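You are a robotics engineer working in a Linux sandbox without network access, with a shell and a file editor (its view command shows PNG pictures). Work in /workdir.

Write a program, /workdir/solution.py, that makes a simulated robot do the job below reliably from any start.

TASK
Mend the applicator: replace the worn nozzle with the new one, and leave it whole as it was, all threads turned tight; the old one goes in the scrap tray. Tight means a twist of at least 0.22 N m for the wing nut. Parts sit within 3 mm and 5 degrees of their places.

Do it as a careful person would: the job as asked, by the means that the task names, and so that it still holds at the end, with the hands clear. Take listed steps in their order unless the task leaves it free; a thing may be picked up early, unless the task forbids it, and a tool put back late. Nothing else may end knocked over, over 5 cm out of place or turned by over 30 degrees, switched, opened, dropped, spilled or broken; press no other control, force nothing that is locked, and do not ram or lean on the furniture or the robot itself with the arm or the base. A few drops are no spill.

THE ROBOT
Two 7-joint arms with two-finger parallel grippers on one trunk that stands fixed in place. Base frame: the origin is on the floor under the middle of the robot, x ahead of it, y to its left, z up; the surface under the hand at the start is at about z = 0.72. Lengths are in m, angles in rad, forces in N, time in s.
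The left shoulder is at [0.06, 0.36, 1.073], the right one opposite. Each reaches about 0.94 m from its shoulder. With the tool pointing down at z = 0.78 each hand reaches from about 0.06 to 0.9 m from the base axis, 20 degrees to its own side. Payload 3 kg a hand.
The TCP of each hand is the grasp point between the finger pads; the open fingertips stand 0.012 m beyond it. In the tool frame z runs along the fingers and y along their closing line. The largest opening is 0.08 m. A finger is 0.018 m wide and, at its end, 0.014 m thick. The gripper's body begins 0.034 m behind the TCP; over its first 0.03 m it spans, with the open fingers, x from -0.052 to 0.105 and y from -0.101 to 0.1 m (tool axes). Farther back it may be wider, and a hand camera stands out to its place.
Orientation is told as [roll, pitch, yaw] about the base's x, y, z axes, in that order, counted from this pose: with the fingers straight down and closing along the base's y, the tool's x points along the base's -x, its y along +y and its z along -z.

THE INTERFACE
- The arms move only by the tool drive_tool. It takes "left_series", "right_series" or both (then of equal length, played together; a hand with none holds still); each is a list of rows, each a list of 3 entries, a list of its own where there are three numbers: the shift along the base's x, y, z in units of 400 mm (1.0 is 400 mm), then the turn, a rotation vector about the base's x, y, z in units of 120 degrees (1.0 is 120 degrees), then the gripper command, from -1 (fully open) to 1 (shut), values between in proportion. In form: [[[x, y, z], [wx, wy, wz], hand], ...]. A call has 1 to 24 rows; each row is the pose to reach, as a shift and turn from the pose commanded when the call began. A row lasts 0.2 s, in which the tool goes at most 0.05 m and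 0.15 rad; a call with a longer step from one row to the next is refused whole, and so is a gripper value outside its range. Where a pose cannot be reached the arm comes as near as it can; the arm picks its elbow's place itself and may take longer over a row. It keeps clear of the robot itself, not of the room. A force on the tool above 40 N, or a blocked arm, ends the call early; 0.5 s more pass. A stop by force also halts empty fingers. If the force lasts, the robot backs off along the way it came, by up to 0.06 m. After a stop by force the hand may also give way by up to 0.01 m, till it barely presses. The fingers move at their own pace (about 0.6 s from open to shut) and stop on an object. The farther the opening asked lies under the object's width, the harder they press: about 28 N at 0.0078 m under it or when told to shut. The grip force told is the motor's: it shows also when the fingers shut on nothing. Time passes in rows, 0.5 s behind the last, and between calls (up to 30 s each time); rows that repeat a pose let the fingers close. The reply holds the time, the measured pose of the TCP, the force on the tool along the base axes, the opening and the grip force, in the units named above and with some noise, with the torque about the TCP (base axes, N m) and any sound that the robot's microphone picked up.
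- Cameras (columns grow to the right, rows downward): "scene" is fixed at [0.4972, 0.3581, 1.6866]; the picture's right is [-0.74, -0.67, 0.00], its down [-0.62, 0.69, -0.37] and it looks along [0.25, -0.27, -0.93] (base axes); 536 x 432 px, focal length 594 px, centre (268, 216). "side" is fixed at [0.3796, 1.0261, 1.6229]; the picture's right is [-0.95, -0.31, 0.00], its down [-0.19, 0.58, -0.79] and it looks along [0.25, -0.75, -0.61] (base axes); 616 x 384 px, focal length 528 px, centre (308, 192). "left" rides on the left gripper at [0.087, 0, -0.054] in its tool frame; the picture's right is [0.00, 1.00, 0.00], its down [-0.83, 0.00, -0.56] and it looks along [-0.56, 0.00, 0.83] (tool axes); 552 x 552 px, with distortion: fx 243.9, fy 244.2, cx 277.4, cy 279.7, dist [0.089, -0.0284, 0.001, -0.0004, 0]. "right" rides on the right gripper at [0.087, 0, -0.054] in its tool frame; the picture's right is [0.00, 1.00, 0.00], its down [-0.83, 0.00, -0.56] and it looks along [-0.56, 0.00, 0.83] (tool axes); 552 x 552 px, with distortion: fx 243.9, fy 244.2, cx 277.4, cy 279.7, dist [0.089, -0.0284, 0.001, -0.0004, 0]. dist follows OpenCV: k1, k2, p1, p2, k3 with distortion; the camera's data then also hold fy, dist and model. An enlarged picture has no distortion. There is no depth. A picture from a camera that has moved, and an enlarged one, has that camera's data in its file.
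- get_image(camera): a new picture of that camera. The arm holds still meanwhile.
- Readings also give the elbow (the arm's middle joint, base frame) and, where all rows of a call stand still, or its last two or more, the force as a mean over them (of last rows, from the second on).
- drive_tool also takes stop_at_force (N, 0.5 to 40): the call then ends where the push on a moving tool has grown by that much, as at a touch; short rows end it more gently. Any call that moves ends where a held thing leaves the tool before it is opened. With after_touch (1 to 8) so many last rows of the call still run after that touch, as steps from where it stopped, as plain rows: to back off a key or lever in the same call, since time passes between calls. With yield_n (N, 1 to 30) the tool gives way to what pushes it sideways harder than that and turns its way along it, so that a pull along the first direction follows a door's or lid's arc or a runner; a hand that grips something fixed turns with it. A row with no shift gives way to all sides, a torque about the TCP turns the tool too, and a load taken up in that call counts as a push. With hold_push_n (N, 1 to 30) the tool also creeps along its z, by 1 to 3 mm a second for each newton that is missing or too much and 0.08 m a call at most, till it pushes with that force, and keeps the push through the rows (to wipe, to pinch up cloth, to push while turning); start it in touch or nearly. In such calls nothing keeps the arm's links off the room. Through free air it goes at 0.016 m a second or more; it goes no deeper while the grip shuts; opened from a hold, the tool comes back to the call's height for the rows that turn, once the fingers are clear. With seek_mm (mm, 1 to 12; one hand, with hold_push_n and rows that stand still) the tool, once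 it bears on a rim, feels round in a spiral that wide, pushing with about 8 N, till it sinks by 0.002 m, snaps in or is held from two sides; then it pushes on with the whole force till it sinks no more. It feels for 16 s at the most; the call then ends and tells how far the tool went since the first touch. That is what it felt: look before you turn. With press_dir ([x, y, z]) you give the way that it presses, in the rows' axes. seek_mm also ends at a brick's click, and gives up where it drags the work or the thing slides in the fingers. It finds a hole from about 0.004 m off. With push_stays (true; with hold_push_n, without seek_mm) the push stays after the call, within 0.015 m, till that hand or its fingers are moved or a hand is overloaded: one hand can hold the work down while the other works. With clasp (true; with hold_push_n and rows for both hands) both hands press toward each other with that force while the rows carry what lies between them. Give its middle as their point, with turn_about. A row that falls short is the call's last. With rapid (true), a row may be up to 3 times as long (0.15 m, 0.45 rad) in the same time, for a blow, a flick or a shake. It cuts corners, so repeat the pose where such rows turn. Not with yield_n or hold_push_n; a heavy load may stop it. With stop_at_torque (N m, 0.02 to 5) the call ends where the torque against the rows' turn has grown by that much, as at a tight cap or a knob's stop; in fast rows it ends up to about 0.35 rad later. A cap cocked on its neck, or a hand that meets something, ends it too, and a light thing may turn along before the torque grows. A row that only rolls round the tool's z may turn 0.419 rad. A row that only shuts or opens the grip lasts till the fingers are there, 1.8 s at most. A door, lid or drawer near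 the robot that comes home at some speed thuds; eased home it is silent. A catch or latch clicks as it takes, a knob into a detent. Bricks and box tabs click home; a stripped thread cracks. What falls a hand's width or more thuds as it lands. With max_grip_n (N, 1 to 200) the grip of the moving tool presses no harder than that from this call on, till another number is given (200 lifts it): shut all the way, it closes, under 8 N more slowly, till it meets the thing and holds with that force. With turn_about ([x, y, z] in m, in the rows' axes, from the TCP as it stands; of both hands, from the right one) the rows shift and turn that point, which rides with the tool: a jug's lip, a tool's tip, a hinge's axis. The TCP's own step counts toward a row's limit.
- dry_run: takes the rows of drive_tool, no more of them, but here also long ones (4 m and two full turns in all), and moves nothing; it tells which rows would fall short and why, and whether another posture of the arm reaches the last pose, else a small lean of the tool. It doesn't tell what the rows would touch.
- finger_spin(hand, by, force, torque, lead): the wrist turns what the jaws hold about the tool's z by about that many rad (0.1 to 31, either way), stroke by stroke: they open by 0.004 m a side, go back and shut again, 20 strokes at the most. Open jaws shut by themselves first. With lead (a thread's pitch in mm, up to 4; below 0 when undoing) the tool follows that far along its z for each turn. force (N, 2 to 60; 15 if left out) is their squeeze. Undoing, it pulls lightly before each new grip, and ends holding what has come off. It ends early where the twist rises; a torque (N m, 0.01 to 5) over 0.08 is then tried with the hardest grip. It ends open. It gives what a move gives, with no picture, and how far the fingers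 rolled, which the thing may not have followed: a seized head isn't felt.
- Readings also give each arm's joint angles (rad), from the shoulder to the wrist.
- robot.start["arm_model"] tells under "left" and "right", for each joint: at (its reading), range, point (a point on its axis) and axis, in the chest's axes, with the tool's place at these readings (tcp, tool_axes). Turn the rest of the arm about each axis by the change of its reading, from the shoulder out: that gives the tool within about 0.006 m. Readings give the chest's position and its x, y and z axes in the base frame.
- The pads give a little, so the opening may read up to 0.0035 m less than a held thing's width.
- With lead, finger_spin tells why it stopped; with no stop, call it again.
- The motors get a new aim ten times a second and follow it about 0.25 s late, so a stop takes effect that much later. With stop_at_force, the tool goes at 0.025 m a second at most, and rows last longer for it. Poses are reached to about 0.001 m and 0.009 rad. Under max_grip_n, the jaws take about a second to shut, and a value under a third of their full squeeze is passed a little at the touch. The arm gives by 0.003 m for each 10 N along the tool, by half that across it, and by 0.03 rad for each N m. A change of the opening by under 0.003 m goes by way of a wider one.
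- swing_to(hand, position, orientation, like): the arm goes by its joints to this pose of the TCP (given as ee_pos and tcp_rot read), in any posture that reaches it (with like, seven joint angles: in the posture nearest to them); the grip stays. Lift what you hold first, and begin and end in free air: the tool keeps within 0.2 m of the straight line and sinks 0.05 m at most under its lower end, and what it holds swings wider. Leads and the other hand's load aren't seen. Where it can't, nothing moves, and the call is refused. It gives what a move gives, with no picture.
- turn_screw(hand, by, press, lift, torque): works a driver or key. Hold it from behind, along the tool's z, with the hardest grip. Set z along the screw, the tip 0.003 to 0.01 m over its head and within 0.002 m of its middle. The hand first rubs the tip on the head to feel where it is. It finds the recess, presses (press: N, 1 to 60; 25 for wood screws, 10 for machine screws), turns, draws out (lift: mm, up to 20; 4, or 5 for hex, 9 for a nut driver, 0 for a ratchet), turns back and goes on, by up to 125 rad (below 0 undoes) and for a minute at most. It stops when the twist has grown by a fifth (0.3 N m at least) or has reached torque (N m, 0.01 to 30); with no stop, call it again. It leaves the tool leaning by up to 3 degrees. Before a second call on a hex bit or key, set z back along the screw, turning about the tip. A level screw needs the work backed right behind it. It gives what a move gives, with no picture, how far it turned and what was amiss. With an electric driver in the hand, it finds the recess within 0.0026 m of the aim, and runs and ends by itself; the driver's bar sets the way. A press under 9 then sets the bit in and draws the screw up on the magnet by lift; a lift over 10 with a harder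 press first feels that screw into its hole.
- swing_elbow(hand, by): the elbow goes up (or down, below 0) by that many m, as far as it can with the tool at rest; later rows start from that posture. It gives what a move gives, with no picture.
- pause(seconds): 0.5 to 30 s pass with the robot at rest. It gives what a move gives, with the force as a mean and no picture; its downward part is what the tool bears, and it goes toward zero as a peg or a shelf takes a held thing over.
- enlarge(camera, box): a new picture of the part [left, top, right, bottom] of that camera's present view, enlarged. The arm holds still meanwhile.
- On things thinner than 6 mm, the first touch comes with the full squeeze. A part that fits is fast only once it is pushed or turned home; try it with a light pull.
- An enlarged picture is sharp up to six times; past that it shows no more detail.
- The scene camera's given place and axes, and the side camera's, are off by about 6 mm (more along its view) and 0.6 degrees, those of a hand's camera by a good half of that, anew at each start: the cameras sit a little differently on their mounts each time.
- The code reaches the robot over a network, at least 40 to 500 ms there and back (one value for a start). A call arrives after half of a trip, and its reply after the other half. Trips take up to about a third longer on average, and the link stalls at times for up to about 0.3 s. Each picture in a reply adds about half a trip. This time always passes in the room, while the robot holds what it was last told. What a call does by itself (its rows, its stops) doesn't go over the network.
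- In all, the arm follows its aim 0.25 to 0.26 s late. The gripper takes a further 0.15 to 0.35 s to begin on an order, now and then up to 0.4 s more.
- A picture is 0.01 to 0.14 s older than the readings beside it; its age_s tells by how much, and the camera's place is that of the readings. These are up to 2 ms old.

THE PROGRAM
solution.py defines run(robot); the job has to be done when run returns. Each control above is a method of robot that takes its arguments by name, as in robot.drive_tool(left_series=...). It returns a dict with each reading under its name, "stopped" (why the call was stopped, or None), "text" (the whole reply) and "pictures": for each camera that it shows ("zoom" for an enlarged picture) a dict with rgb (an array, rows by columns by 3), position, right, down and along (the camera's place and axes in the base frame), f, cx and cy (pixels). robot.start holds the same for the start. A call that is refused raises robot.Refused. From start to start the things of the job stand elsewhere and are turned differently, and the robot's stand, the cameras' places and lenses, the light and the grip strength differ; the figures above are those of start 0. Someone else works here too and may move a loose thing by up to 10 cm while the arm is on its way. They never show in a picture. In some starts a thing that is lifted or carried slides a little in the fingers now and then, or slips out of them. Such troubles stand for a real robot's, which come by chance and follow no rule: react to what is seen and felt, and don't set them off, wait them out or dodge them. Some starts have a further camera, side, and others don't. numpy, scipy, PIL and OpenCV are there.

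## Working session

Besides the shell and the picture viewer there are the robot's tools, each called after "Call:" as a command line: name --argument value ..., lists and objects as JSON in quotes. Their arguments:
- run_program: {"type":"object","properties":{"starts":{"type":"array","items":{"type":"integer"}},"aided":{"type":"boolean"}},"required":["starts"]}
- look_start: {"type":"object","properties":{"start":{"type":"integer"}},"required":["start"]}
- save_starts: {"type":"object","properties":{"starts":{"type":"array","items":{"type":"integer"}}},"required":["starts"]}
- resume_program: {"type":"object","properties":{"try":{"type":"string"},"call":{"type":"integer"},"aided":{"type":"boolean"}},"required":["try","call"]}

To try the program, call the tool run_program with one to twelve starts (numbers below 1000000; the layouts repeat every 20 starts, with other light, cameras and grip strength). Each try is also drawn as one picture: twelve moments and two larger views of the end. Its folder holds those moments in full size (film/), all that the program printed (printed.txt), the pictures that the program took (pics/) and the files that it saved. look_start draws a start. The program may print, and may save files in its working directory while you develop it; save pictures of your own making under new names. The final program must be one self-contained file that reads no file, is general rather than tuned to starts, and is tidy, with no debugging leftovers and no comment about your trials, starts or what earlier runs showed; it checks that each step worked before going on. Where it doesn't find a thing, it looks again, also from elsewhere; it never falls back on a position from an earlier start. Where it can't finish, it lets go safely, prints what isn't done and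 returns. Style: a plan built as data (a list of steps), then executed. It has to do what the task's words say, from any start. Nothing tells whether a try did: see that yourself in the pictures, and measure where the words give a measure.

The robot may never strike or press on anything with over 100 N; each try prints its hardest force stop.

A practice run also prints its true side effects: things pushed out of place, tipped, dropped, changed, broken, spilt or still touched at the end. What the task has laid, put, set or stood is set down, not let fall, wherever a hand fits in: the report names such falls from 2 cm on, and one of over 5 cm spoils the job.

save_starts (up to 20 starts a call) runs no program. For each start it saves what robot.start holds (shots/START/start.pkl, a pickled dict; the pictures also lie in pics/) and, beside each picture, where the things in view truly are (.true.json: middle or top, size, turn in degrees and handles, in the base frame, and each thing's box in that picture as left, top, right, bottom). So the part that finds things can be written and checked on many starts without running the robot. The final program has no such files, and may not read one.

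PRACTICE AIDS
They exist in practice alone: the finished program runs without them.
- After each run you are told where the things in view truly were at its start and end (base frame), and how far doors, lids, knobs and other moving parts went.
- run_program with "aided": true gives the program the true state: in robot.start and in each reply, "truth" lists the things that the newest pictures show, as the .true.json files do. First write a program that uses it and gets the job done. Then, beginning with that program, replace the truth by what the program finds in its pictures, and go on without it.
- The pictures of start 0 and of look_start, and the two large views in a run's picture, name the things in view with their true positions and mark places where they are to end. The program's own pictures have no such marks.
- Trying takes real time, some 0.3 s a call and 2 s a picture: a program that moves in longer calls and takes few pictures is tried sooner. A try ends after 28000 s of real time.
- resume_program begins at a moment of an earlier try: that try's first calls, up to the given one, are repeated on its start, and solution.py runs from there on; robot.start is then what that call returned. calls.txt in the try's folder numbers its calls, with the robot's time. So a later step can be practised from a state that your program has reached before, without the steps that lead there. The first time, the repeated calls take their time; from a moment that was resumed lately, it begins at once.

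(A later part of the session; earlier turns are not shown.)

```bash
cd /workdir && cat src/a_head.py src/b_vision.py
```

```text
"""Replace the worn nozzle of the mortar applicator and put the old one in the scrap tray.

The left hand does the work. Its camera is calibrated on the blue clamp plate; every part is
found by fitting its outline to the pictures, and every move is checked against a height map
of the bench. PLAN, at the end of the file, lists the steps.
"""
from dataclasses import dataclass, replace
from functools import cached_property
from typing import NamedTuple

import cv2
import numpy as np
from scipy import ndimage
from scipy.optimize import least_squares
from scipy.spatial import ConvexHull
from scipy.spatial.transform import Rotation

PI = np.pi
UP = np.array([0.0, 0.0, 1.0])
inv = np.linalg.inv


class Trouble(Exception):
    """A step could not be carried out."""


# ---------------------------------------------------------------- poses and shapes

def pose(at=(0, 0, 0), yaw=0.0, pitch=0.0, roll=0.0):
    """A 4x4 pose, turned about the base's x, y and z in that order."""
    frame = np.eye(4)
    frame[:3, :3] = Rotation.from_euler('xyz', [roll, pitch, yaw]).as_matrix()
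    frame[:3, 3] = at
    return frame


def nudge(change):
    """The pose for a shift (first three numbers) and a rotation vector (last three)."""
    frame = np.eye(4)
    frame[:3, :3] = cv2.Rodrigues(np.array(change[3:6], float))[0]
    frame[:3, 3] = change[:3]
    return frame


def shifted(frame, by):
    frame = frame.copy()
    frame[:3, 3] += by
    return frame


def carry(frame, points):
    return np.asarray(points) @ frame[:3, :3].T + frame[:3, 3]


def heading(frame):
    """The yaw of a frame, taken from its y axis (for the hand: the closing line)."""
    return float(np.arctan2(-frame[0, 1], frame[1, 1]))


def lean(frame):
    """The angle between a frame's z axis and the vertical."""
    return float(np.arccos(np.clip(frame[2, 2], -1, 1)))


def tilt_axis(frame):
    """The level line about which a frame is tipped; its x axis if it is upright or upside down."""
    axis = np.cross(UP, frame[:3, 2]) if 1e-6 < lean(frame) < 2.8 else frame[:3, 0] * [1, 1, 0]
    return axis / np.linalg.norm(axis)


def tilted(frame, tilt):
    """The orientation of a frame that is tipped on or back until it leans by tilt."""
    return nudge([0, 0, 0, *tilt_axis(frame) * (tilt - lean(frame))]) @ shifted(frame, -frame[:3, 3])


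def wrap(angle, period=2 * PI):
    return (angle + period / 2) % period - period / 2


def apart(a, b):
    """The level distance between two poses."""
    return float(np.linalg.norm(a[:2, 3] - b[:2, 3]))


def box(xs, ys, zs):
    return np.array([(x, y, z) for x in xs for y in ys for z in zs], float)


def turned(*profile, centre=(0.0, 0.0)):
    """The corners of a convex turned body given by (z, radius) pairs."""
    angles = np.linspace(0, 2 * PI, 28, endpoint=False)
    return np.array([(centre[0] + r * np.cos(a), centre[1] + r * np.sin(a), z)
                     for z, r in profile for a in angles])


def rounded_box(half_x, half_y, radius, zs):
    return np.vstack([turned(*[(z, radius) for z in zs], centre=(sx * (half_x - radius), sy * (half_y - radius)))
                      for sx in (-1, 1) for sy in (-1, 1)])


# ---------------------------------------------------------------- the parts

# A shape is a list of convex pieces. Its frame stands on the middle of its underside, with x
# along the plate's length or the nut's wings. The applicator's frame is that of the seated plate.
PLATE = [box((-0.072, 0.072), (-0.026, 0.026), (0, 0.012))]
NOZZLE = [turned((0, 0.013), (0.0095, 0.013)),
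          turned((0.0095, 0.025), (0.0155, 0.025)),
          turned((0.0155, 0.016), (0.042, 0.016), (0.061, 0.0104))]
NUT = [turned((0, 0.009), (0.0235, 0.009)),
       box((-0.0185, 0.0185), (-0.0037, 0.0037), (0.010, 0.0255))]
TRAY = [rounded_box(0.060, 0.065, 0.008, (0, 0.030))]
TRAY_WALLS = ([box((side * 0.057, side * 0.060), (-0.065, 0.065), (0, 0.030)) for side in (-1, 1)]
              + [box((-0.060, 0.060), (side * 0.062, side * 0.065), (0, 0.030)) for side in (-1, 1)])

BENCH_ABOUT = 0.72      # height of the bench, until it has been measured
PLATE_SEAT = 0.068      # the seated plate's underside above the bench
NOZZLE_SEAT = -0.015    # the following heights count from there
BODY_TOP = -0.006
NUT_SEAT = 0.012
STUD_TOP = 0.026
STUD_SPAN = 0.056       # from the middle to each stud
TRAY_FLOOR = 0.004      # above the bench
THREAD_LEAD = 0.00125 / (2 * PI)    # a nut's rise for each radian

BODY = [box((-0.072, 0.072), (-0.032, 0.032), (-0.018, BODY_TOP)),
        box((-0.055, 0.055), (-0.045, 0.045), (-PLATE_SEAT, -0.058)),
        turned((-PLATE_SEAT, 0.028), (-0.018, 0.028)),
        box((-0.018, 0.018), (0, 0.068), (-0.056, -0.020))]
STUDS = [turned((BODY_TOP, 0.004), (STUD_TOP, 0.004), centre=(side * STUD_SPAN, 0)) for side in (-1, 1)]


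@dataclass(frozen=True, eq=False)
class Kind:
    """How a kind of part looks, lies and is held."""
    shape: list
    colour: str
    rests: tuple = (0.0,)       # tilts about its x axis at which it can lie on the bench
    rights_from: float = 0.22   # the tilt from which it falls back on its foot
    period: float = PI          # the turn about its axis after which it looks the same
    grip_height: float = 0.0    # the TCP above its underside
    grip_pitches: tuple = (0.0,)
    grip_shifts: tuple = (0.0,)     # where along its x it can be gripped if need be
    slips: tuple = ()           # the ways of sliding between the pads that its picture tells
    creases: tuple = ()         # faces at whose rim the colour ends when the next face is in shade

    @cached_property
    def corners(self):
        return np.vstack(self.shape)

    @cached_property
    def points(self):
        """Its corners, and points all through it."""
        grid = box(*[np.linspace(low, high, 2 + int((high - low) / 0.004))
                     for low, high in zip(self.corners.min(0), self.corners.max(0))])
        faces = [ConvexHull(piece).equations for piece in self.shape]
        inside = np.any([(grid @ face[:, :3].T + face[:, 3]).max(1) < 1e-6 for face in faces], axis=0)
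        return np.vstack([self.corners, grid[inside]])

    @property
    def middle(self):
        return self.corners[:, 2].max() / 2 * UP

    @property
    def spins(self):
        """The turns about its axis that make no difference."""
        return np.arange(0, 2 * PI - 1e-6, self.period)

    def centre(self, frame):
        return carry(frame, self.middle)

    def bottom(self, frame):
        return carry(frame, self.corners)[:, 2].min()

    def resting(self, frame, xy, level):
        """The pose with this frame's orientation that touches a level, with its middle above xy."""
        return shifted(frame, np.append(xy - self.centre(frame)[:2], level - self.bottom(frame)))

    def settled(self, frame, level):
        """The pose nearest to this one in which it rests on a level."""
        rest = min(self.rests, key=lambda rest: abs(rest - lean(frame)))
        return self.resting(tilted(frame, rest), self.centre(frame)[:2], level)

    def like(self, frame, other):
        """Of the poses that look the same as this one, the nearest to the other."""
        spins = self.spins if self.period == PI else np.radians(np.arange(360))
        return max((frame @ pose(yaw=spin) for spin in spins), key=lambda spun: (spun[:3, :3] * other[:3, :3]).sum())


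@dataclass(eq=False)
class Part:
    name: str
    kind: Kind
    frame: np.ndarray = None    # where it is or, if it is lost, where it was last
    lost: bool = False


# Which of the shifts (0 to 2) and turns (3 to 5) a fit may change.
LEVEL, SHIFTS, FREE = (0, 1, 5), (0, 1, 2), (0, 1, 2, 3, 4, 5)
ALONG_PADS, ACROSS_PADS, IN_PADS, ON_AXIS = (0,), (0, 2), (0, 2, 4), (2, 5)

NOZZLE_PITCHES = tuple(np.radians(np.arange(-60, 61, 7.5)))
NOZZLE_CREASES = (turned((0.0155, 0.025)), turned((0.061, 0.0104)))
NOZZLE_RESTS = (0.0, 0.64, 1.876)
CLAMP_PLATE = Kind(PLATE, 'blue', rights_from=1.1, grip_height=0.014, grip_shifts=(0.0, -0.03, 0.03, -0.058, 0.058),
                   slips=IN_PADS, creases=(PLATE[0][1::2],))
WING_NUT = Kind(NUT, 'black', (0.0, PI / 2, PI), grip_height=0.019, slips=ON_AXIS)
WORN_NOZZLE = Kind(NOZZLE, 'grey', NOZZLE_RESTS, period=PI / 12, grip_height=0.034, grip_pitches=NOZZLE_PITCHES)
NEW_NOZZLE = replace(WORN_NOZZLE, colour='orange', slips=ACROSS_PADS, creases=NOZZLE_CREASES)
SCRAP_TRAY = Kind(TRAY, 'red')


# ---------------------------------------------------------------- pictures

# The rules take a pixel's redness, blueness and lightness (logarithms, counted from the bench
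# top's), and whether the applicator's steel lies behind it.
COLOURS = {
    'wood': lambda red, blue, light, steel:
        (np.abs(red + 0.3 * blue) < 0.08) & between(blue, -0.22, 0.10) & (light > -0.7),
    'blue': lambda red, blue, light, steel: blue - red > 0.85,
    'orange': lambda red, blue, light, steel: (red > 0.28) & yellowish(red, blue, light),
    'red': lambda red, blue, light, steel: (red > 0.42) & ~yellowish(red, blue, light),
    'black': lambda red, blue, light, steel:
        between(blue, np.minimum(0.185 + 0.25 * light, 0.19), 0.35 - 0.35 * light.clip(max=0))
        & (red < 0.3) & (~steel | (light < -0.75)),
    'grey': lambda red, blue, light, steel:
        between(blue - 0.05 * light, 0.07, np.where(steel, 0.19, 0.35)) & between(red, -0.22, 0.38) & (light < 0.2),
}


def between(values, low, high):
    return (values > low) & (values < high)


def yellowish(red, blue, light):
    return blue < np.minimum(-0.12 + 0.25 * light, 0.4 - red).clip(-0.8, -0.12)


def bench_colour(picture):
    """The colour of the bench top, which fills much of this picture."""
    pixels = cv2.blur(picture['rgb'].astype(np.float32), (5, 5))[::4, ::4].reshape(-1, 3) + 1
    red, green, blue = np.log(pixels).T
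    tan = pixels[between(red - green, 0.05, 0.35) & between(green - blue, 0.12, 0.5) & (green > np.percentile(green, 40))]
    tints = np.log(tan[:, ::2] / tan[:, 1:2])
    return np.median(tan[np.linalg.norm(tints - np.median(tints, axis=0), axis=1) < 0.06], axis=0)


def finger_pieces(opening):
    """The two fingers in the hand's frame (origin at the TCP, z back toward the wrist)."""
    gap = opening / 2
    finger = np.vstack([box((-0.009, 0.009), (gap, gap + 0.014), (-0.012, 0.009)),
                        box((-0.011, 0.011), (gap + 0.004, gap + 0.026), (0.036,))])
    return [finger, finger * [1, -1, 1]]


def camera_frame(picture):
    """The pose that a picture gives for its camera."""
    axes = np.column_stack([picture[name] for name in ('right', 'down', 'along')])
    frame = pose(picture['position'])
    frame[:3, :3] = Rotation.from_matrix(axes).as_matrix()
    return frame


def widened(mask, pixels):
    return cv2.dilate(mask.astype(np.uint8), cv2.getStructuringElement(cv2.MORPH_ELLIPSE, (2 * pixels + 1,) * 2)) > 0


def borders(mask):
    return cv2.findContours(mask.astype(np.uint8), cv2.RETR_EXTERNAL, cv2.CHAIN_APPROX_NONE)[0]


def filled(mask):
    return cv2.drawContours(np.zeros(mask.shape, np.uint8), borders(mask), -1, 1, cv2.FILLED) > 0


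class View:
    """One picture of the hand camera, and what can be measured in it."""

    def __init__(self, picture, mount, correction, opening, wood):
        self.sharp = (picture['rgb'] * (120 / wood)).astype(np.float32)
        red, green, blue = np.moveaxis(np.log(cv2.GaussianBlur(self.sharp, (0, 0), 0.8) / 120 + 0.04), 2, 0)
        self.tones = red - green, blue - green, np.maximum(np.maximum(red, green), blue)
        self.size = red.shape
        self.steel = np.zeros(self.size, bool)
        self.focal = np.array([picture['f'], picture.get('fy', picture['f'])])
        self.centre = np.array([picture['cx'], picture['cy']]) - 0.5
        self.dist = np.array(picture.get('dist', np.zeros(5)), float)
        self.told = camera_frame(picture)
        self.hand, self.opening = self.told @ inv(mount), opening
        self.masks = {}
        self.correct(correction)

    def correct(self, correction):
        """Apply the camera's correction and mark the pixels that the hand itself hides."""
        self.camera = self.told @ correction
        self.blind = np.ones(self.size, bool)
        self.blind[3:-3, 3:-3] = False
        self.blind |= self.draw(finger_pieces(self.opening), self.hand, grow=4)
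        self.blind[int(self.project(carry(self.hand, [(-0.010, 0, 0.033)]))[0, 1]):] = True

    def project(self, points):
        local = (np.asarray(points) - self.camera[:3, 3]) @ self.camera[:3, :3]
        x, y = (local[:, :2] / np.maximum(local[:, 2:], 1e-3)).T
        k1, k2, p1, p2, k3 = self.dist
        r2 = np.minimum(x * x + y * y, 2.8)
        radial = 1 + r2 * (k1 + r2 * (k2 + r2 * k3))
        bent = np.column_stack([x * radial + 2 * p1 * x * y + p2 * (r2 + 2 * x * x),
                                y * radial + p1 * (r2 + 2 * y * y) + 2 * p2 * x * y])
        return np.clip(bent * self.focal + self.centre, -5000, 5000)

    def straighten(self, pixels):
        """Pixels as points on the ideal image plane at distance 1."""
        matrix = np.array([[self.focal[0], 0, self.centre[0]], [0, self.focal[1], self.centre[1]], [0, 0, 1]])
        return cv2.undistortPoints(np.array(pixels, float).reshape(-1, 1, 2), matrix, self.dist).reshape(-1, 2)

    def draw(self, shape, frame, grow=0):
        """The pixels that a shape covers, with a rim of so many more."""
        canvas = np.zeros(self.size, np.uint8)
        for piece in shape:
            hull = cv2.convexHull(np.round(self.project(carry(frame, piece)) * 16).astype(np.int32))
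            cv2.fillConvexPoly(canvas, hull, 1, shift=4)
            if grow:
                cv2.polylines(canvas, [hull], True, 1, thickness=2 * grow, shift=4)
        return canvas > 0

    def at(self, mask, points):
        """A mask's values where these points show; zero outside the picture."""
        cols, rows = np.round(self.project(points)).astype(int).T
        inside = between(rows, -1, self.size[0]) & between(cols, -1, self.size[1])
        return mask[rows * inside, cols * inside] * inside

    def cover(self, solids, kind, frame):
        """The pixels where these (shape, frame) pairs may hide a part."""
        pieces = [carry(where, piece) for shape, where in solids for piece in shape]
        eye, farthest = self.camera[:3, 3], kind.centre(frame)
        return self.draw([piece for piece in pieces if piece[:, 2].max() > kind.bottom(frame) + 0.003
                          and np.min((piece - farthest) @ (farthest - eye)) < 0], np.eye(4), grow=1)

    def mask(self, colour):
        """The pixels of a colour, without specks."""
        if colour not in self.masks:
            found = COLOURS[colour](*self.tones, self.steel).astype(np.uint8)
            found = cv2.morphologyEx(found, cv2.MORPH_CLOSE, np.ones((3, 3)))
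            self.masks[colour] = cv2.morphologyEx(found, cv2.MORPH_OPEN, np.ones((3, 3))) > 0
        return self.masks[colour] & ~self.blind

    def edge(self, kind, frame, reach, most=240):
        """Straightened points on the border of a part's colour near its outline, finer than a pixel."""
        near = self.draw(kind.shape, frame, grow=reach)
        contours = [c[:, 0] for c in borders(self.mask(kind.colour) & near) if len(c) >= 12]
        if not contours:
            return np.zeros((0, 2))
        points = np.vstack(contours)
        along = np.vstack([np.roll(c, -3, axis=0) - np.roll(c, 3, axis=0) for c in contours])
        keep = np.flatnonzero(~widened(self.blind | ~near, 2)[points[:, 1], points[:, 0]] & along.any(1))
        if len(keep) < 8:
            return np.zeros((0, 2))
        keep = keep[::1 + len(keep) // most]
        outward = along[keep, ::-1] * [-1, 1] / np.linalg.norm(along[keep], axis=1, keepdims=True)
        points = points[keep] + 0.5 * outward
        steps = np.linspace(-2.5, 2.5, 11)
        for _ in range(2):
            across = (points[:, None] + steps[:, None] * outward[:, None]).astype(np.float32)
            profile = cv2.remap(self.sharp, across[..., 0], across[..., 1], cv2.INTER_LINEAR)
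            contrast = profile[:, :1] - profile[:, -1:]
            share = ((profile - profile[:, -1:]) * contrast).sum(2) / ((contrast ** 2).sum(2) + 1)
            width = (share[:, 1:] + share[:, :-1]).sum(1) / 2 * (steps[1] - steps[0])
            points += np.clip(steps[0] + width, -1.2, 1.2)[:, None] * outward
        return self.straighten(points)

    def gaps(self, edge, kind, frame, camera=None):
        """How far, in pixels, straightened edge points lie from a part's outline or nearest crease."""
        camera = self.camera if camera is None else camera

        def outside(piece):
            local = (carry(frame, piece) - camera[:3, 3]) @ camera[:3, :3]
            flat = local[:, :2] / np.maximum(local[:, 2:], 5e-3)
            hull = flat[cv2.convexHull(flat.astype(np.float32), returnPoints=False)[:, 0]]
            sides = np.roll(hull, -1, axis=0) - hull
            normals = sides[:, ::-1] * [1, -1] / (np.linalg.norm(sides, axis=1, keepdims=True) + 1e-12)
            return (edge @ normals.T - (hull * normals).sum(1)).max(1)

        gaps = np.min([outside(piece) for piece in kind.shape], axis=0)
        for other in map(outside, kind.creases):
            gaps = np.where(np.abs(other) < np.abs(gaps), other, gaps)
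        return gaps * self.focal[0]


# ---------------------------------------------------------------- finding parts

TYPICAL_CHANGE = np.array([0.001] * 3 + [0.03] * 3)


def fit(kind, frame, views, axes=LEVEL, yaw=0.0):
    """Move a pose along the given axes (level ones, turned by yaw) until its outline fits the views."""
    axes = list(axes)
    for reach, tolerance in ((16, 4.0), (7, 0.8)):
        edges = [view.edge(kind, frame, reach) for view in views]
        about = pose(kind.centre(frame), yaw)
        local = inv(about) @ frame

        def moved(steps):
            change = np.zeros(6)
            change[axes] = steps * TYPICAL_CHANGE[axes]
            return about @ nudge(change) @ local

        def misfit(steps):
            return np.concatenate([view.gaps(edge, kind, moved(steps)) for view, edge in zip(views, edges)]
                                  + [0.3 * steps])

        frame = moved(least_squares(misfit, np.zeros(len(axes)), loss='cauchy', f_scale=tolerance, max_nfev=15).x)
    return frame


def roughness(kind, frame, views):
    """How far, in pixels, the colour's border lies from a pose's outline; strays count little."""
    gaps = np.concatenate([view.gaps(view.edge(kind, frame, 16), kind, frame) for view in views])
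    return float(np.minimum(np.abs(gaps), 3.0).mean()) if len(gaps) > 20 else 3.0


def agreement(kind, frame, views, solids=()):
    """The overlap (0 to 1) of a pose's outline with the part's colour; less if little of it is in sight."""
    both = either = in_sight = 0
    for view in views:
        share = view.at(~view.blind, carry(frame, kind.points[::5])).mean()
        if share < 0.2:
            continue
        drawn = view.draw(kind.shape, frame) & ~view.blind
        near = view.draw(kind.shape, frame, grow=3 + int(0.2 * np.sqrt(drawn.sum())))
        seen = filled(view.mask(kind.colour) & near) & ~view.blind
        unhidden = drawn & (seen | ~view.cover(solids, kind, frame))
        both += np.count_nonzero(drawn & seen)
        either += np.count_nonzero(unhidden | seen)
        in_sight += share * unhidden.sum() / max(drawn.sum(), 1)
    return both / max(either, 100) * min(in_sight / min(0.45 * len(views), 1.3), 1)


def seen_in_hand(kind, frame, view, axes):
    """A gripped part's pose: the expected one, unless the picture plainly shows it elsewhere."""
    starts = [shifted(frame, view.hand[:3, 0] * off) for off in ((-0.004, 0.0, 0.004) if 0 in axes else (0.0,))]
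    best = min((fit(kind, start, [view], axes, heading(view.hand)) for start in starts),
               key=lambda other: roughness(kind, other, [view]))
    plainly = roughness(kind, best, [view]) < 0.75 * roughness(kind, frame, [view]) - 0.1
    near = np.linalg.norm(kind.centre(best) - kind.centre(frame)) < 0.02
    return best if plainly and near else frame


SPACE = np.stack(np.mgrid[0.46:0.98:0.006, -0.40:0.56:0.006, 0.004:0.15:0.006], axis=-1) + BENCH_ABOUT * UP


def clumps(kind, views, solids, empty):
    """The middles of the likeliest places, in the empty part of SPACE, where the views show a part's colour."""
    points, votes = SPACE[empty], np.zeros(empty.shape)
    for view in views:
        shown = widened(filled(view.mask(kind.colour)), 1)
        unknown = np.any([view.blind] + [view.draw(shape, frame) for shape, frame in solids], axis=0)
        votes[empty] += view.at(np.where(shown, 1, np.where(unknown, 0, -2)), points)
    votes = np.clip(votes - 1, 0, 3)
    radius = np.linalg.norm(kind.corners - kind.middle, axis=1).max()
    for _ in range(4):
        density = ndimage.gaussian_filter(votes, radius / 0.018, mode='constant')
        if density.max() < 0.01:
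            return
        centre = SPACE.reshape(-1, 3)[density.argmax()]
        for _ in range(3):
            ball = np.linalg.norm(SPACE - centre, axis=3) < 1.2 * radius
            centre = np.average(SPACE[ball], axis=0, weights=votes[ball] + 1e-6)
        votes[ball] = 0
        yield centre


def guesses(kind, views, centre, rests):
    """For each way of lying, a few poses at this centre that start from the one most filled with colour."""
    def filling(frame):
        return sum(view.at(view.mask(kind.colour), carry(frame, kind.points[::3])).mean() for view in views)

    for rest in rests:
        yaws = np.arange(0, 2 * PI if 0 < rest < PI else kind.period, PI / 8)
        frames = [pose(centre, yaw, roll=rest) @ pose(-kind.middle) for yaw in yaws]
        yield from frames[np.argmax([filling(frame) for frame in frames]) % 4::4]


def locate(kind, views, solids, level, centres, fallen):
    """(agreement, pose) pairs, best first, for a part near one of the centres.

    A part that has not fallen stands upright on the level; a fallen one may lie anyhow and on anything.
    """
    def scored(frames, doubt=0.0):
        return best_first((agreement(kind, frame, views, solids) - doubt, frame) for frame in frames)

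    frames = [frame for centre in centres for frame in guesses(kind, views, centre, kind.rests if fallen else (0.0,))]
    if not fallen:
        return scored(fit(kind, frame, views) for _, frame in scored(kind.settled(f, level) for f in frames)[:3])
    loose = scored(fit(kind, frame, views, FREE) for _, frame in scored(frames)[:12])
    loose = scored((fit(kind, fit(kind, frame, views, FREE), views, FREE) for _, frame in loose[:5]), 0.035)
    return best_first(loose + scored(fit(kind, kind.settled(frame, level), views) for _, frame in loose) + scored(
        (fit(kind, kind.settled(frame, kind.bottom(frame)), views, (0, 1, 2, 5)) for _, frame in loose), 0.02))


def best_first(pairs):
    return sorted(pairs, key=lambda pair: -pair[0])


def calibrate(views, plate):
    """The plate's pose at its known height, and the camera's correction, from views all round it."""
    edges = [view.edge(CLAMP_PLATE, plate, 14, most=400) for view in views]
    scale = np.array([0.001, 0.001, 0.01] + [0.001] * 3 + [0.004] * 3)

    def poses(steps):
        x, y, yaw, *correction = steps * scale
        return plate @ pose((x, y, 0), yaw), nudge(correction)

    def misfit(steps):
        frame, correction = poses(steps)
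        return np.concatenate([view.gaps(edge, CLAMP_PLATE, frame, view.told @ correction)
                               for view, edge in zip(views, edges)] + [0.3 * steps[3:]])

    steps = np.zeros(9)
    for tolerance in (4.0, 1.0, 0.4):
        steps = least_squares(misfit, steps, loss='cauchy', f_scale=tolerance, max_nfev=30).x
    return poses(steps)
```

```bash
cd /workdir && cat src/c_bench.py src/d_arm.py
```

```text
# ---------------------------------------------------------------- the height map

def surface_points(xs, ys, z, spacing=0.008):
    """Points spread over a level rectangle."""
    return box(*[np.linspace(low, high, 2 + int((high - low) / spacing)) for low, high in (xs, ys)], (z,))


HAND_BODY = np.vstack([surface_points((-0.032, 0.032), (-0.102, 0.102), 0.034),
                       surface_points((-0.064, 0.040), (-0.025, 0.025), 0.038),
                       surface_points((-0.080, 0.052), (-0.025, 0.025), 0.044),
                       surface_points((-0.096, -0.080), (-0.025, 0.025), 0.049),
                       surface_points((-0.108, 0.055), (-0.030, 0.030), 0.064, 0.02),
                       turned((0.10, 0.06), (0.15, 0.06), (0.20, 0.07))])
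WRIST = np.vstack([turned((-0.06, 0.035), (-0.025, 0.065))[::2], -0.07 * UP])


def hand_points(opening):
    """Points on the hand's underside, in its own frame."""
    gap = opening / 2
    finger = np.vstack([surface_points((-0.009, 0.009), (gap, gap + 0.014), -0.012),
                        surface_points((-0.010, 0.010), (gap, gap + 0.020), 0.009),
                        surface_points((-0.011, 0.011), (gap, gap + 0.026), 0.022)])
    return np.vstack([HAND_BODY, finger, finger * [1, -1, 1]])


class Grip(NamedTuple):
    frame: np.ndarray   # the hand's pose in the part's frame
    width: float        # of the part between the pads
    opening: float      # of the fingers on their way down
    extra: float        # a cost for being askew, end to end, off the middle or shallow


def grips_at(kind, hands):
    """The Grips for these hand poses in a part's frame, as far as the part fits between the fingers."""
    for hand in hands:
        x, y, z = carry(inv(hand), kind.points).T
        pinched, passed = y[(np.abs(x) < 0.009) & (z > -0.0105)], y[(np.abs(x) < 0.014) & (z > -0.014)]
        if len(pinched) < 8 or z.max() > 0.032:
            continue
        middle = (pinched.min() + pinched.max()) / 2
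        opening = 2 * np.abs(passed - middle).max() + 0.017
        line = np.abs(hand[:3, 1])
        skew = np.arccos(min(line.max() if kind.period == PI else max(line[2], np.hypot(*line[:2])), 1))
        if opening < 0.086:
            yield Grip(hand @ pose((0, middle, 0)), np.ptp(pinched), min(opening, 0.08),
                       4 * skew + 3 * line[2] + 25 * abs(hand[0, 3]) + 100 * max(-z.max(), 0))


def usual_grips(kind):
    """The ways to hold an upright part so that its pose in the hand is well known."""
    return list(grips_at(kind, [pose(UP * kind.grip_height, spin, pitch)
                                for spin in kind.spins for pitch in kind.grip_pitches]))


def makeshift_grips(kind, frame):
    """Ways to get hold of a part in any pose, the fingers closing on a level line."""
    x, y, _ = tilt_axis(frame)
    hands = [pose(carry(frame, (shift, 0, kind.grip_height)), np.arctan2(y, x) + yaw, pitch)
             for shift in kind.grip_shifts for yaw in np.arange(16) * PI / 8
             for pitch in np.radians([-34, -24, -12, 0, 12, 24, 35, 44, 52])]
    points = hand_points(0.0)
    lacks = [max(kind.bottom(frame) + 0.002 - carry(hand, points)[:, 2].min(), 0) for hand in hands]
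    return list(grips_at(kind, [inv(frame) @ shifted(hand, UP * lack) for hand, lack in zip(hands, lacks)]))


def wood_mask(view):
    """The pixels that surely show the bench top."""
    other = cv2.medianBlur((~COLOURS['wood'](*view.tones, view.steel)).astype(np.uint8), 3) | view.blind
    return widened(~widened(other, 5), 4)


class Bench:
    """Where the bench is bare, and how tall the things on it are at most."""
    CELL = 0.005
    CORNER = np.array([0.35, -0.50])
    CELLS = (150, 260)
    WALL, SLOPE = 0.04, 1.8     # above a wall of this height, unknown things rise at this slope at most

    def __init__(self, views, level, solids):
        """Carve away the space through which the bench top shows; leave out the known solids."""
        self.level = level
        self.spots = self.CORNER + self.CELL * np.moveaxis(np.indices(self.CELLS), 0, 2)
        wood = [wood_mask(view) for view in views]
        tall, footing = np.zeros(self.CELLS), None
        for height in np.arange(0.002, 0.2, 0.008):
            asked = (tall > height - 0.004) | (height < self.WALL)
            points = np.column_stack([self.spots[asked], np.full(asked.sum(), level + height)])
            asked[asked] = ~np.any([view.at(mask, points) for view, mask in zip(views, wood)], axis=0)
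            tall[asked] = height + 0.008
            footing = asked if footing is None else footing
        pieces, _ = ndimage.label(ndimage.binary_opening(~footing, iterations=2))
        top = pieces == 1 + np.argmax(np.bincount(pieces.ravel())[1:])
        specks, _ = ndimage.label(footing)
        footing &= np.bincount(specks.ravel())[specks] > 8
        known = widened(self.painted(np.zeros(self.CELLS), solids) > 0, 3)
        inward = self.CELL * ndimage.distance_transform_edt(ndimage.binary_closing(footing & ~known, iterations=2))
        tall = np.where(known | ~widened(footing, 4), 0, np.minimum(tall, self.WALL + self.SLOPE * inward))
        self.off = ~np.maximum.accumulate(top, axis=0)
        self.ground = level + np.where(self.off, 0.02, tall)

    def painted(self, heights, solids):
        """A height map with these (shape, frame) pairs standing on it."""
        for shape, frame in solids:
            for piece in shape:
                points = carry(frame, piece)
                cells = np.round((points[:, 1::-1] - self.CORNER[::-1]) / self.CELL * 16).astype(np.int32)
                cover = cv2.fillConvexPoly(np.zeros(self.CELLS, np.uint8), cv2.convexHull(cells), 1, shift=4)
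                heights = np.where(cover, np.maximum(heights, points[:, 2].max()), heights)
        return heights

    def padded(self, solids, pad):
        """The heights with the solids, and everything wider by pad."""
        size = 2 * round(pad / self.CELL) + 1
        return cv2.dilate(self.painted(self.ground, solids), cv2.getStructuringElement(cv2.MORPH_ELLIPSE, (size, size)))

    def lookup(self, grid, points):
        cells = np.clip(np.round((points[..., :2] - self.CORNER) / self.CELL).astype(int), 0, np.array(self.CELLS) - 1)
        return grid[cells[..., 0], cells[..., 1]]

    def room(self, heights, frames, points, wrists):
        """For each frame, the least height above the map of its points and of the wrist that goes with it."""
        placed = np.concatenate([points @ frames[:, :3, :3].transpose(0, 2, 1) + frames[:, None, :3, 3],
                                 WRIST + wrists[:, None]], axis=1)
        return (placed[..., 2] - self.lookup(heights, placed)).min(1)


# ---------------------------------------------------------------- an arm

class Aim(NamedTuple):
    """A pose of the hand with its opening. The yaw is not wrapped: the wrist cannot go right round."""
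    x: float
    y: float
    z: float
    yaw: float = 0.0
    pitch: float = 0.0
    roll: float = 0.0
    opening: float = 0.08

    @property
    def frame(self):
        return pose(self[:3], self.yaw, self.pitch, self.roll)

    def but(self, **changes):
        return self._replace(**changes)

    def raised(self, by):
        return self._replace(z=self.z + by)


class Arm:
    """Moves one hand to absolute aims and keeps track of the pose last commanded."""
    ROWS = 24
    GIVE = np.array([0.00015, 0.00015, 0.0003])     # m for each N
    WRIST_MIDDLE, WRIST_PLAY = -0.785, 2.5          # the hand's yaw, counted from the arm's bearing
    UPPER_ARM, FOREARM = 0.3265, 0.3925

    def __init__(self, robot, side):
        self.robot, self.side = robot, side
        start = robot.start
        self.shoulder = np.add(start['chest position'], start['arm_model'][side]['point'][1])
        self.aim = Aim(0, 0, 0)
        self.read(start)
        self.aim = self.at

    def read(self, reply):
        def reading(name):
            return reply[f'{self.side}_{name}']
        roll, pitch, yaw = reading('tcp_rot')
        yaw = self.aim.yaw + wrap(yaw - self.aim.yaw)
        self.at = Aim(*reading('ee_pos'), yaw, pitch, roll, reading('grip_width'))
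        self.force = np.array(reading('wrist_force'))
        self.twist = reading('wrist_torque')[2]
        self.stopped = reply['stopped']
        self.emptied = 'left the tool' in (self.stopped or '')

    def bearing(self, at):
        """The direction of a place from the shoulder."""
        return np.arctan2(at[..., 1] - self.shoulder[1], at[..., 0] - self.shoulder[0])

    def aim_for(self, frame, opening):
        roll, pitch, yaw = Rotation.from_matrix(frame[:3, :3]).as_euler('xyz')
        middle = self.bearing(frame[:3, 3]) + self.WRIST_MIDDLE
        return Aim(*frame[:3, 3], middle + wrap(yaw - middle), pitch, roll, opening)

    def wrists(self, frames):
        """Where the wrist is for each of these hand poses: behind the hand, and aside toward the shoulder."""
        axes = frames[:, :3, 2]
        behind = frames[:, :3, 3] + 0.207 * axes
        aside = np.cross(axes, np.cross(self.shoulder - behind, axes))
        return behind + 0.088 * aside / (np.linalg.norm(aside, axis=1, keepdims=True) + 1e-9)

    def spare_reach(self, frames):
        """How much nearer than its full stretch the arm holds each of these hand poses."""
        return self.UPPER_ARM + self.FOREARM - np.linalg.norm(self.wrists(frames) - self.shoulder, axis=1)

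    def wrist_bend(self, frames):
        """By how much the hand points farther back than the forearm does, the elbow being up."""
        span = self.wrists(frames) - self.shoulder
        length, out = np.linalg.norm(span, axis=1), np.linalg.norm(span[:, :2], axis=1)
        cosine = (length ** 2 + self.FOREARM ** 2 - self.UPPER_ARM ** 2) / (2 * self.FOREARM * length)
        dip = np.arctan2(-span[:, 2], out) + np.arccos(np.clip(cosine, -1, 1)) + 0.212
        return PI / 2 + np.arctan2((frames[:, :2, 2] * span[:, :2]).sum(1) / out, frames[:, 2, 2]) - dip

    def within_reach(self, aim):
        """The aim, drawn toward the shoulder if the arm would have to stretch for it."""
        short = max(0.014 - self.spare_reach(aim.frame[None])[0], 0)
        bearing = self.bearing(np.array(aim[:3]))
        return aim.but(x=aim.x - short * np.cos(bearing), y=aim.y - short * np.sin(bearing))

    def strain(self, frames):
        """How awkward these hand poses are for the arm; from about 10 on they are out of its range."""
        spare = self.spare_reach(frames)
        yaw = np.arctan2(-frames[:, 0, 1], frames[:, 1, 1]) - self.bearing(frames[:, :3, 3])
        return (np.interp(spare, [-0.1, 0.004, 0.010, 0.030], [100, 10, 0.5, 0])
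                + 20 * (np.abs(wrap(yaw - self.WRIST_MIDDLE)) > self.WRIST_PLAY) + 0.05 * np.abs(wrap(yaw))
                + np.interp(np.arccos(np.clip(frames[:, 2, 2], -1, 1)), [0, 1.1, 1.25, PI], [0, 1.1, 20, 100])
                + np.interp(self.wrist_bend(frames), [-0.46, -0.42, -0.25], [20, 1, 0]) + 20 * np.abs(frames[:, 2, 1]))

    def move(self, *aims, step=0.04, turn=0.14, hold=0, **guards):
        """Go straight from aim to aim. Returns whether one of the given guards ended the move."""
        path = [np.array(self.aim)]
        for aim in aims:
            start, change = path[-1], np.array(aim) - path[-1]
            count = max(np.linalg.norm(change[:3]) / step, np.abs(change[3:6]).sum() / turn, 1)
            path += [start + change * share for share in np.linspace(0, 1, int(np.ceil(count)) + 1)[1:]]
        path = path[1:] + [path[-1]] * hold
        for rows in np.array_split(np.array(path), np.ceil(len(path) / self.ROWS)):
            self.drive([Aim(*row) for row in rows], guards)
            if self.emptied or self.stopped and not guards:
                raise Trouble(f'a move was stopped ({self.stopped})')
            if self.stopped:
                return True
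        return False

    def drive(self, aims, guards):
        """One call of drive_tool."""
        origin, spin, rows = self.aim, np.zeros(3), []
        for aim in aims:
            turn = Rotation.from_matrix(aim.frame[:3, :3] @ origin.frame[:3, :3].T).as_rotvec()
            other_way = turn * (1 - 2 * PI / max(np.linalg.norm(turn), 1e-9))
            spin = min(turn, other_way, key=lambda way: np.linalg.norm(way - spin))
            rows.append([(np.subtract(aim[:3], origin[:3]) / 0.4).tolist(), (spin / np.radians(120)).tolist(),
                         float(np.clip(1 - aim.opening / 0.04, -1, 1))])
        self.aim = aims[-1]
        try:
            self.read(self.robot.drive_tool(**{f'{self.side}_series': rows}, **guards))
        except self.robot.Refused as reason:
            self.aim = origin
            raise Trouble(f'a move was refused ({reason})')
        aim, felt = np.array(self.aim), np.array(self.at.but(opening=self.aim.opening))
        felt[:3] -= self.GIVE * self.force
        if 'seek_mm' in guards:
            aim[:3] = felt[:3]
        elif self.stopped and 'the measured one' in self.stopped:
            aim = np.array(self.at.but(opening=self.aim.opening))
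        elif self.stopped:
            aim = np.where(np.abs(aim - felt) > 0.0015, felt, aim)
        elif np.linalg.norm(felt[:3] - aim[:3]) > 0.006 or np.abs(felt - aim)[3:6].max() > 0.15:
            aim, self.stopped = felt, 'the hand fell short of its aim'
        elif np.linalg.norm(self.force) < 3 and abs(self.twist) < 0.15:
            aim += 0.25 * (felt - aim)
        self.aim = Aim(*aim)

    def set_opening(self, opening):
        self.move(self.aim.but(opening=opening))

    def lower(self, z, step=0.002):
        """Go down to z, or till something is touched. Returns whether it was."""
        return self.move(self.aim.but(z=z), step=step, stop_at_force=4)
```

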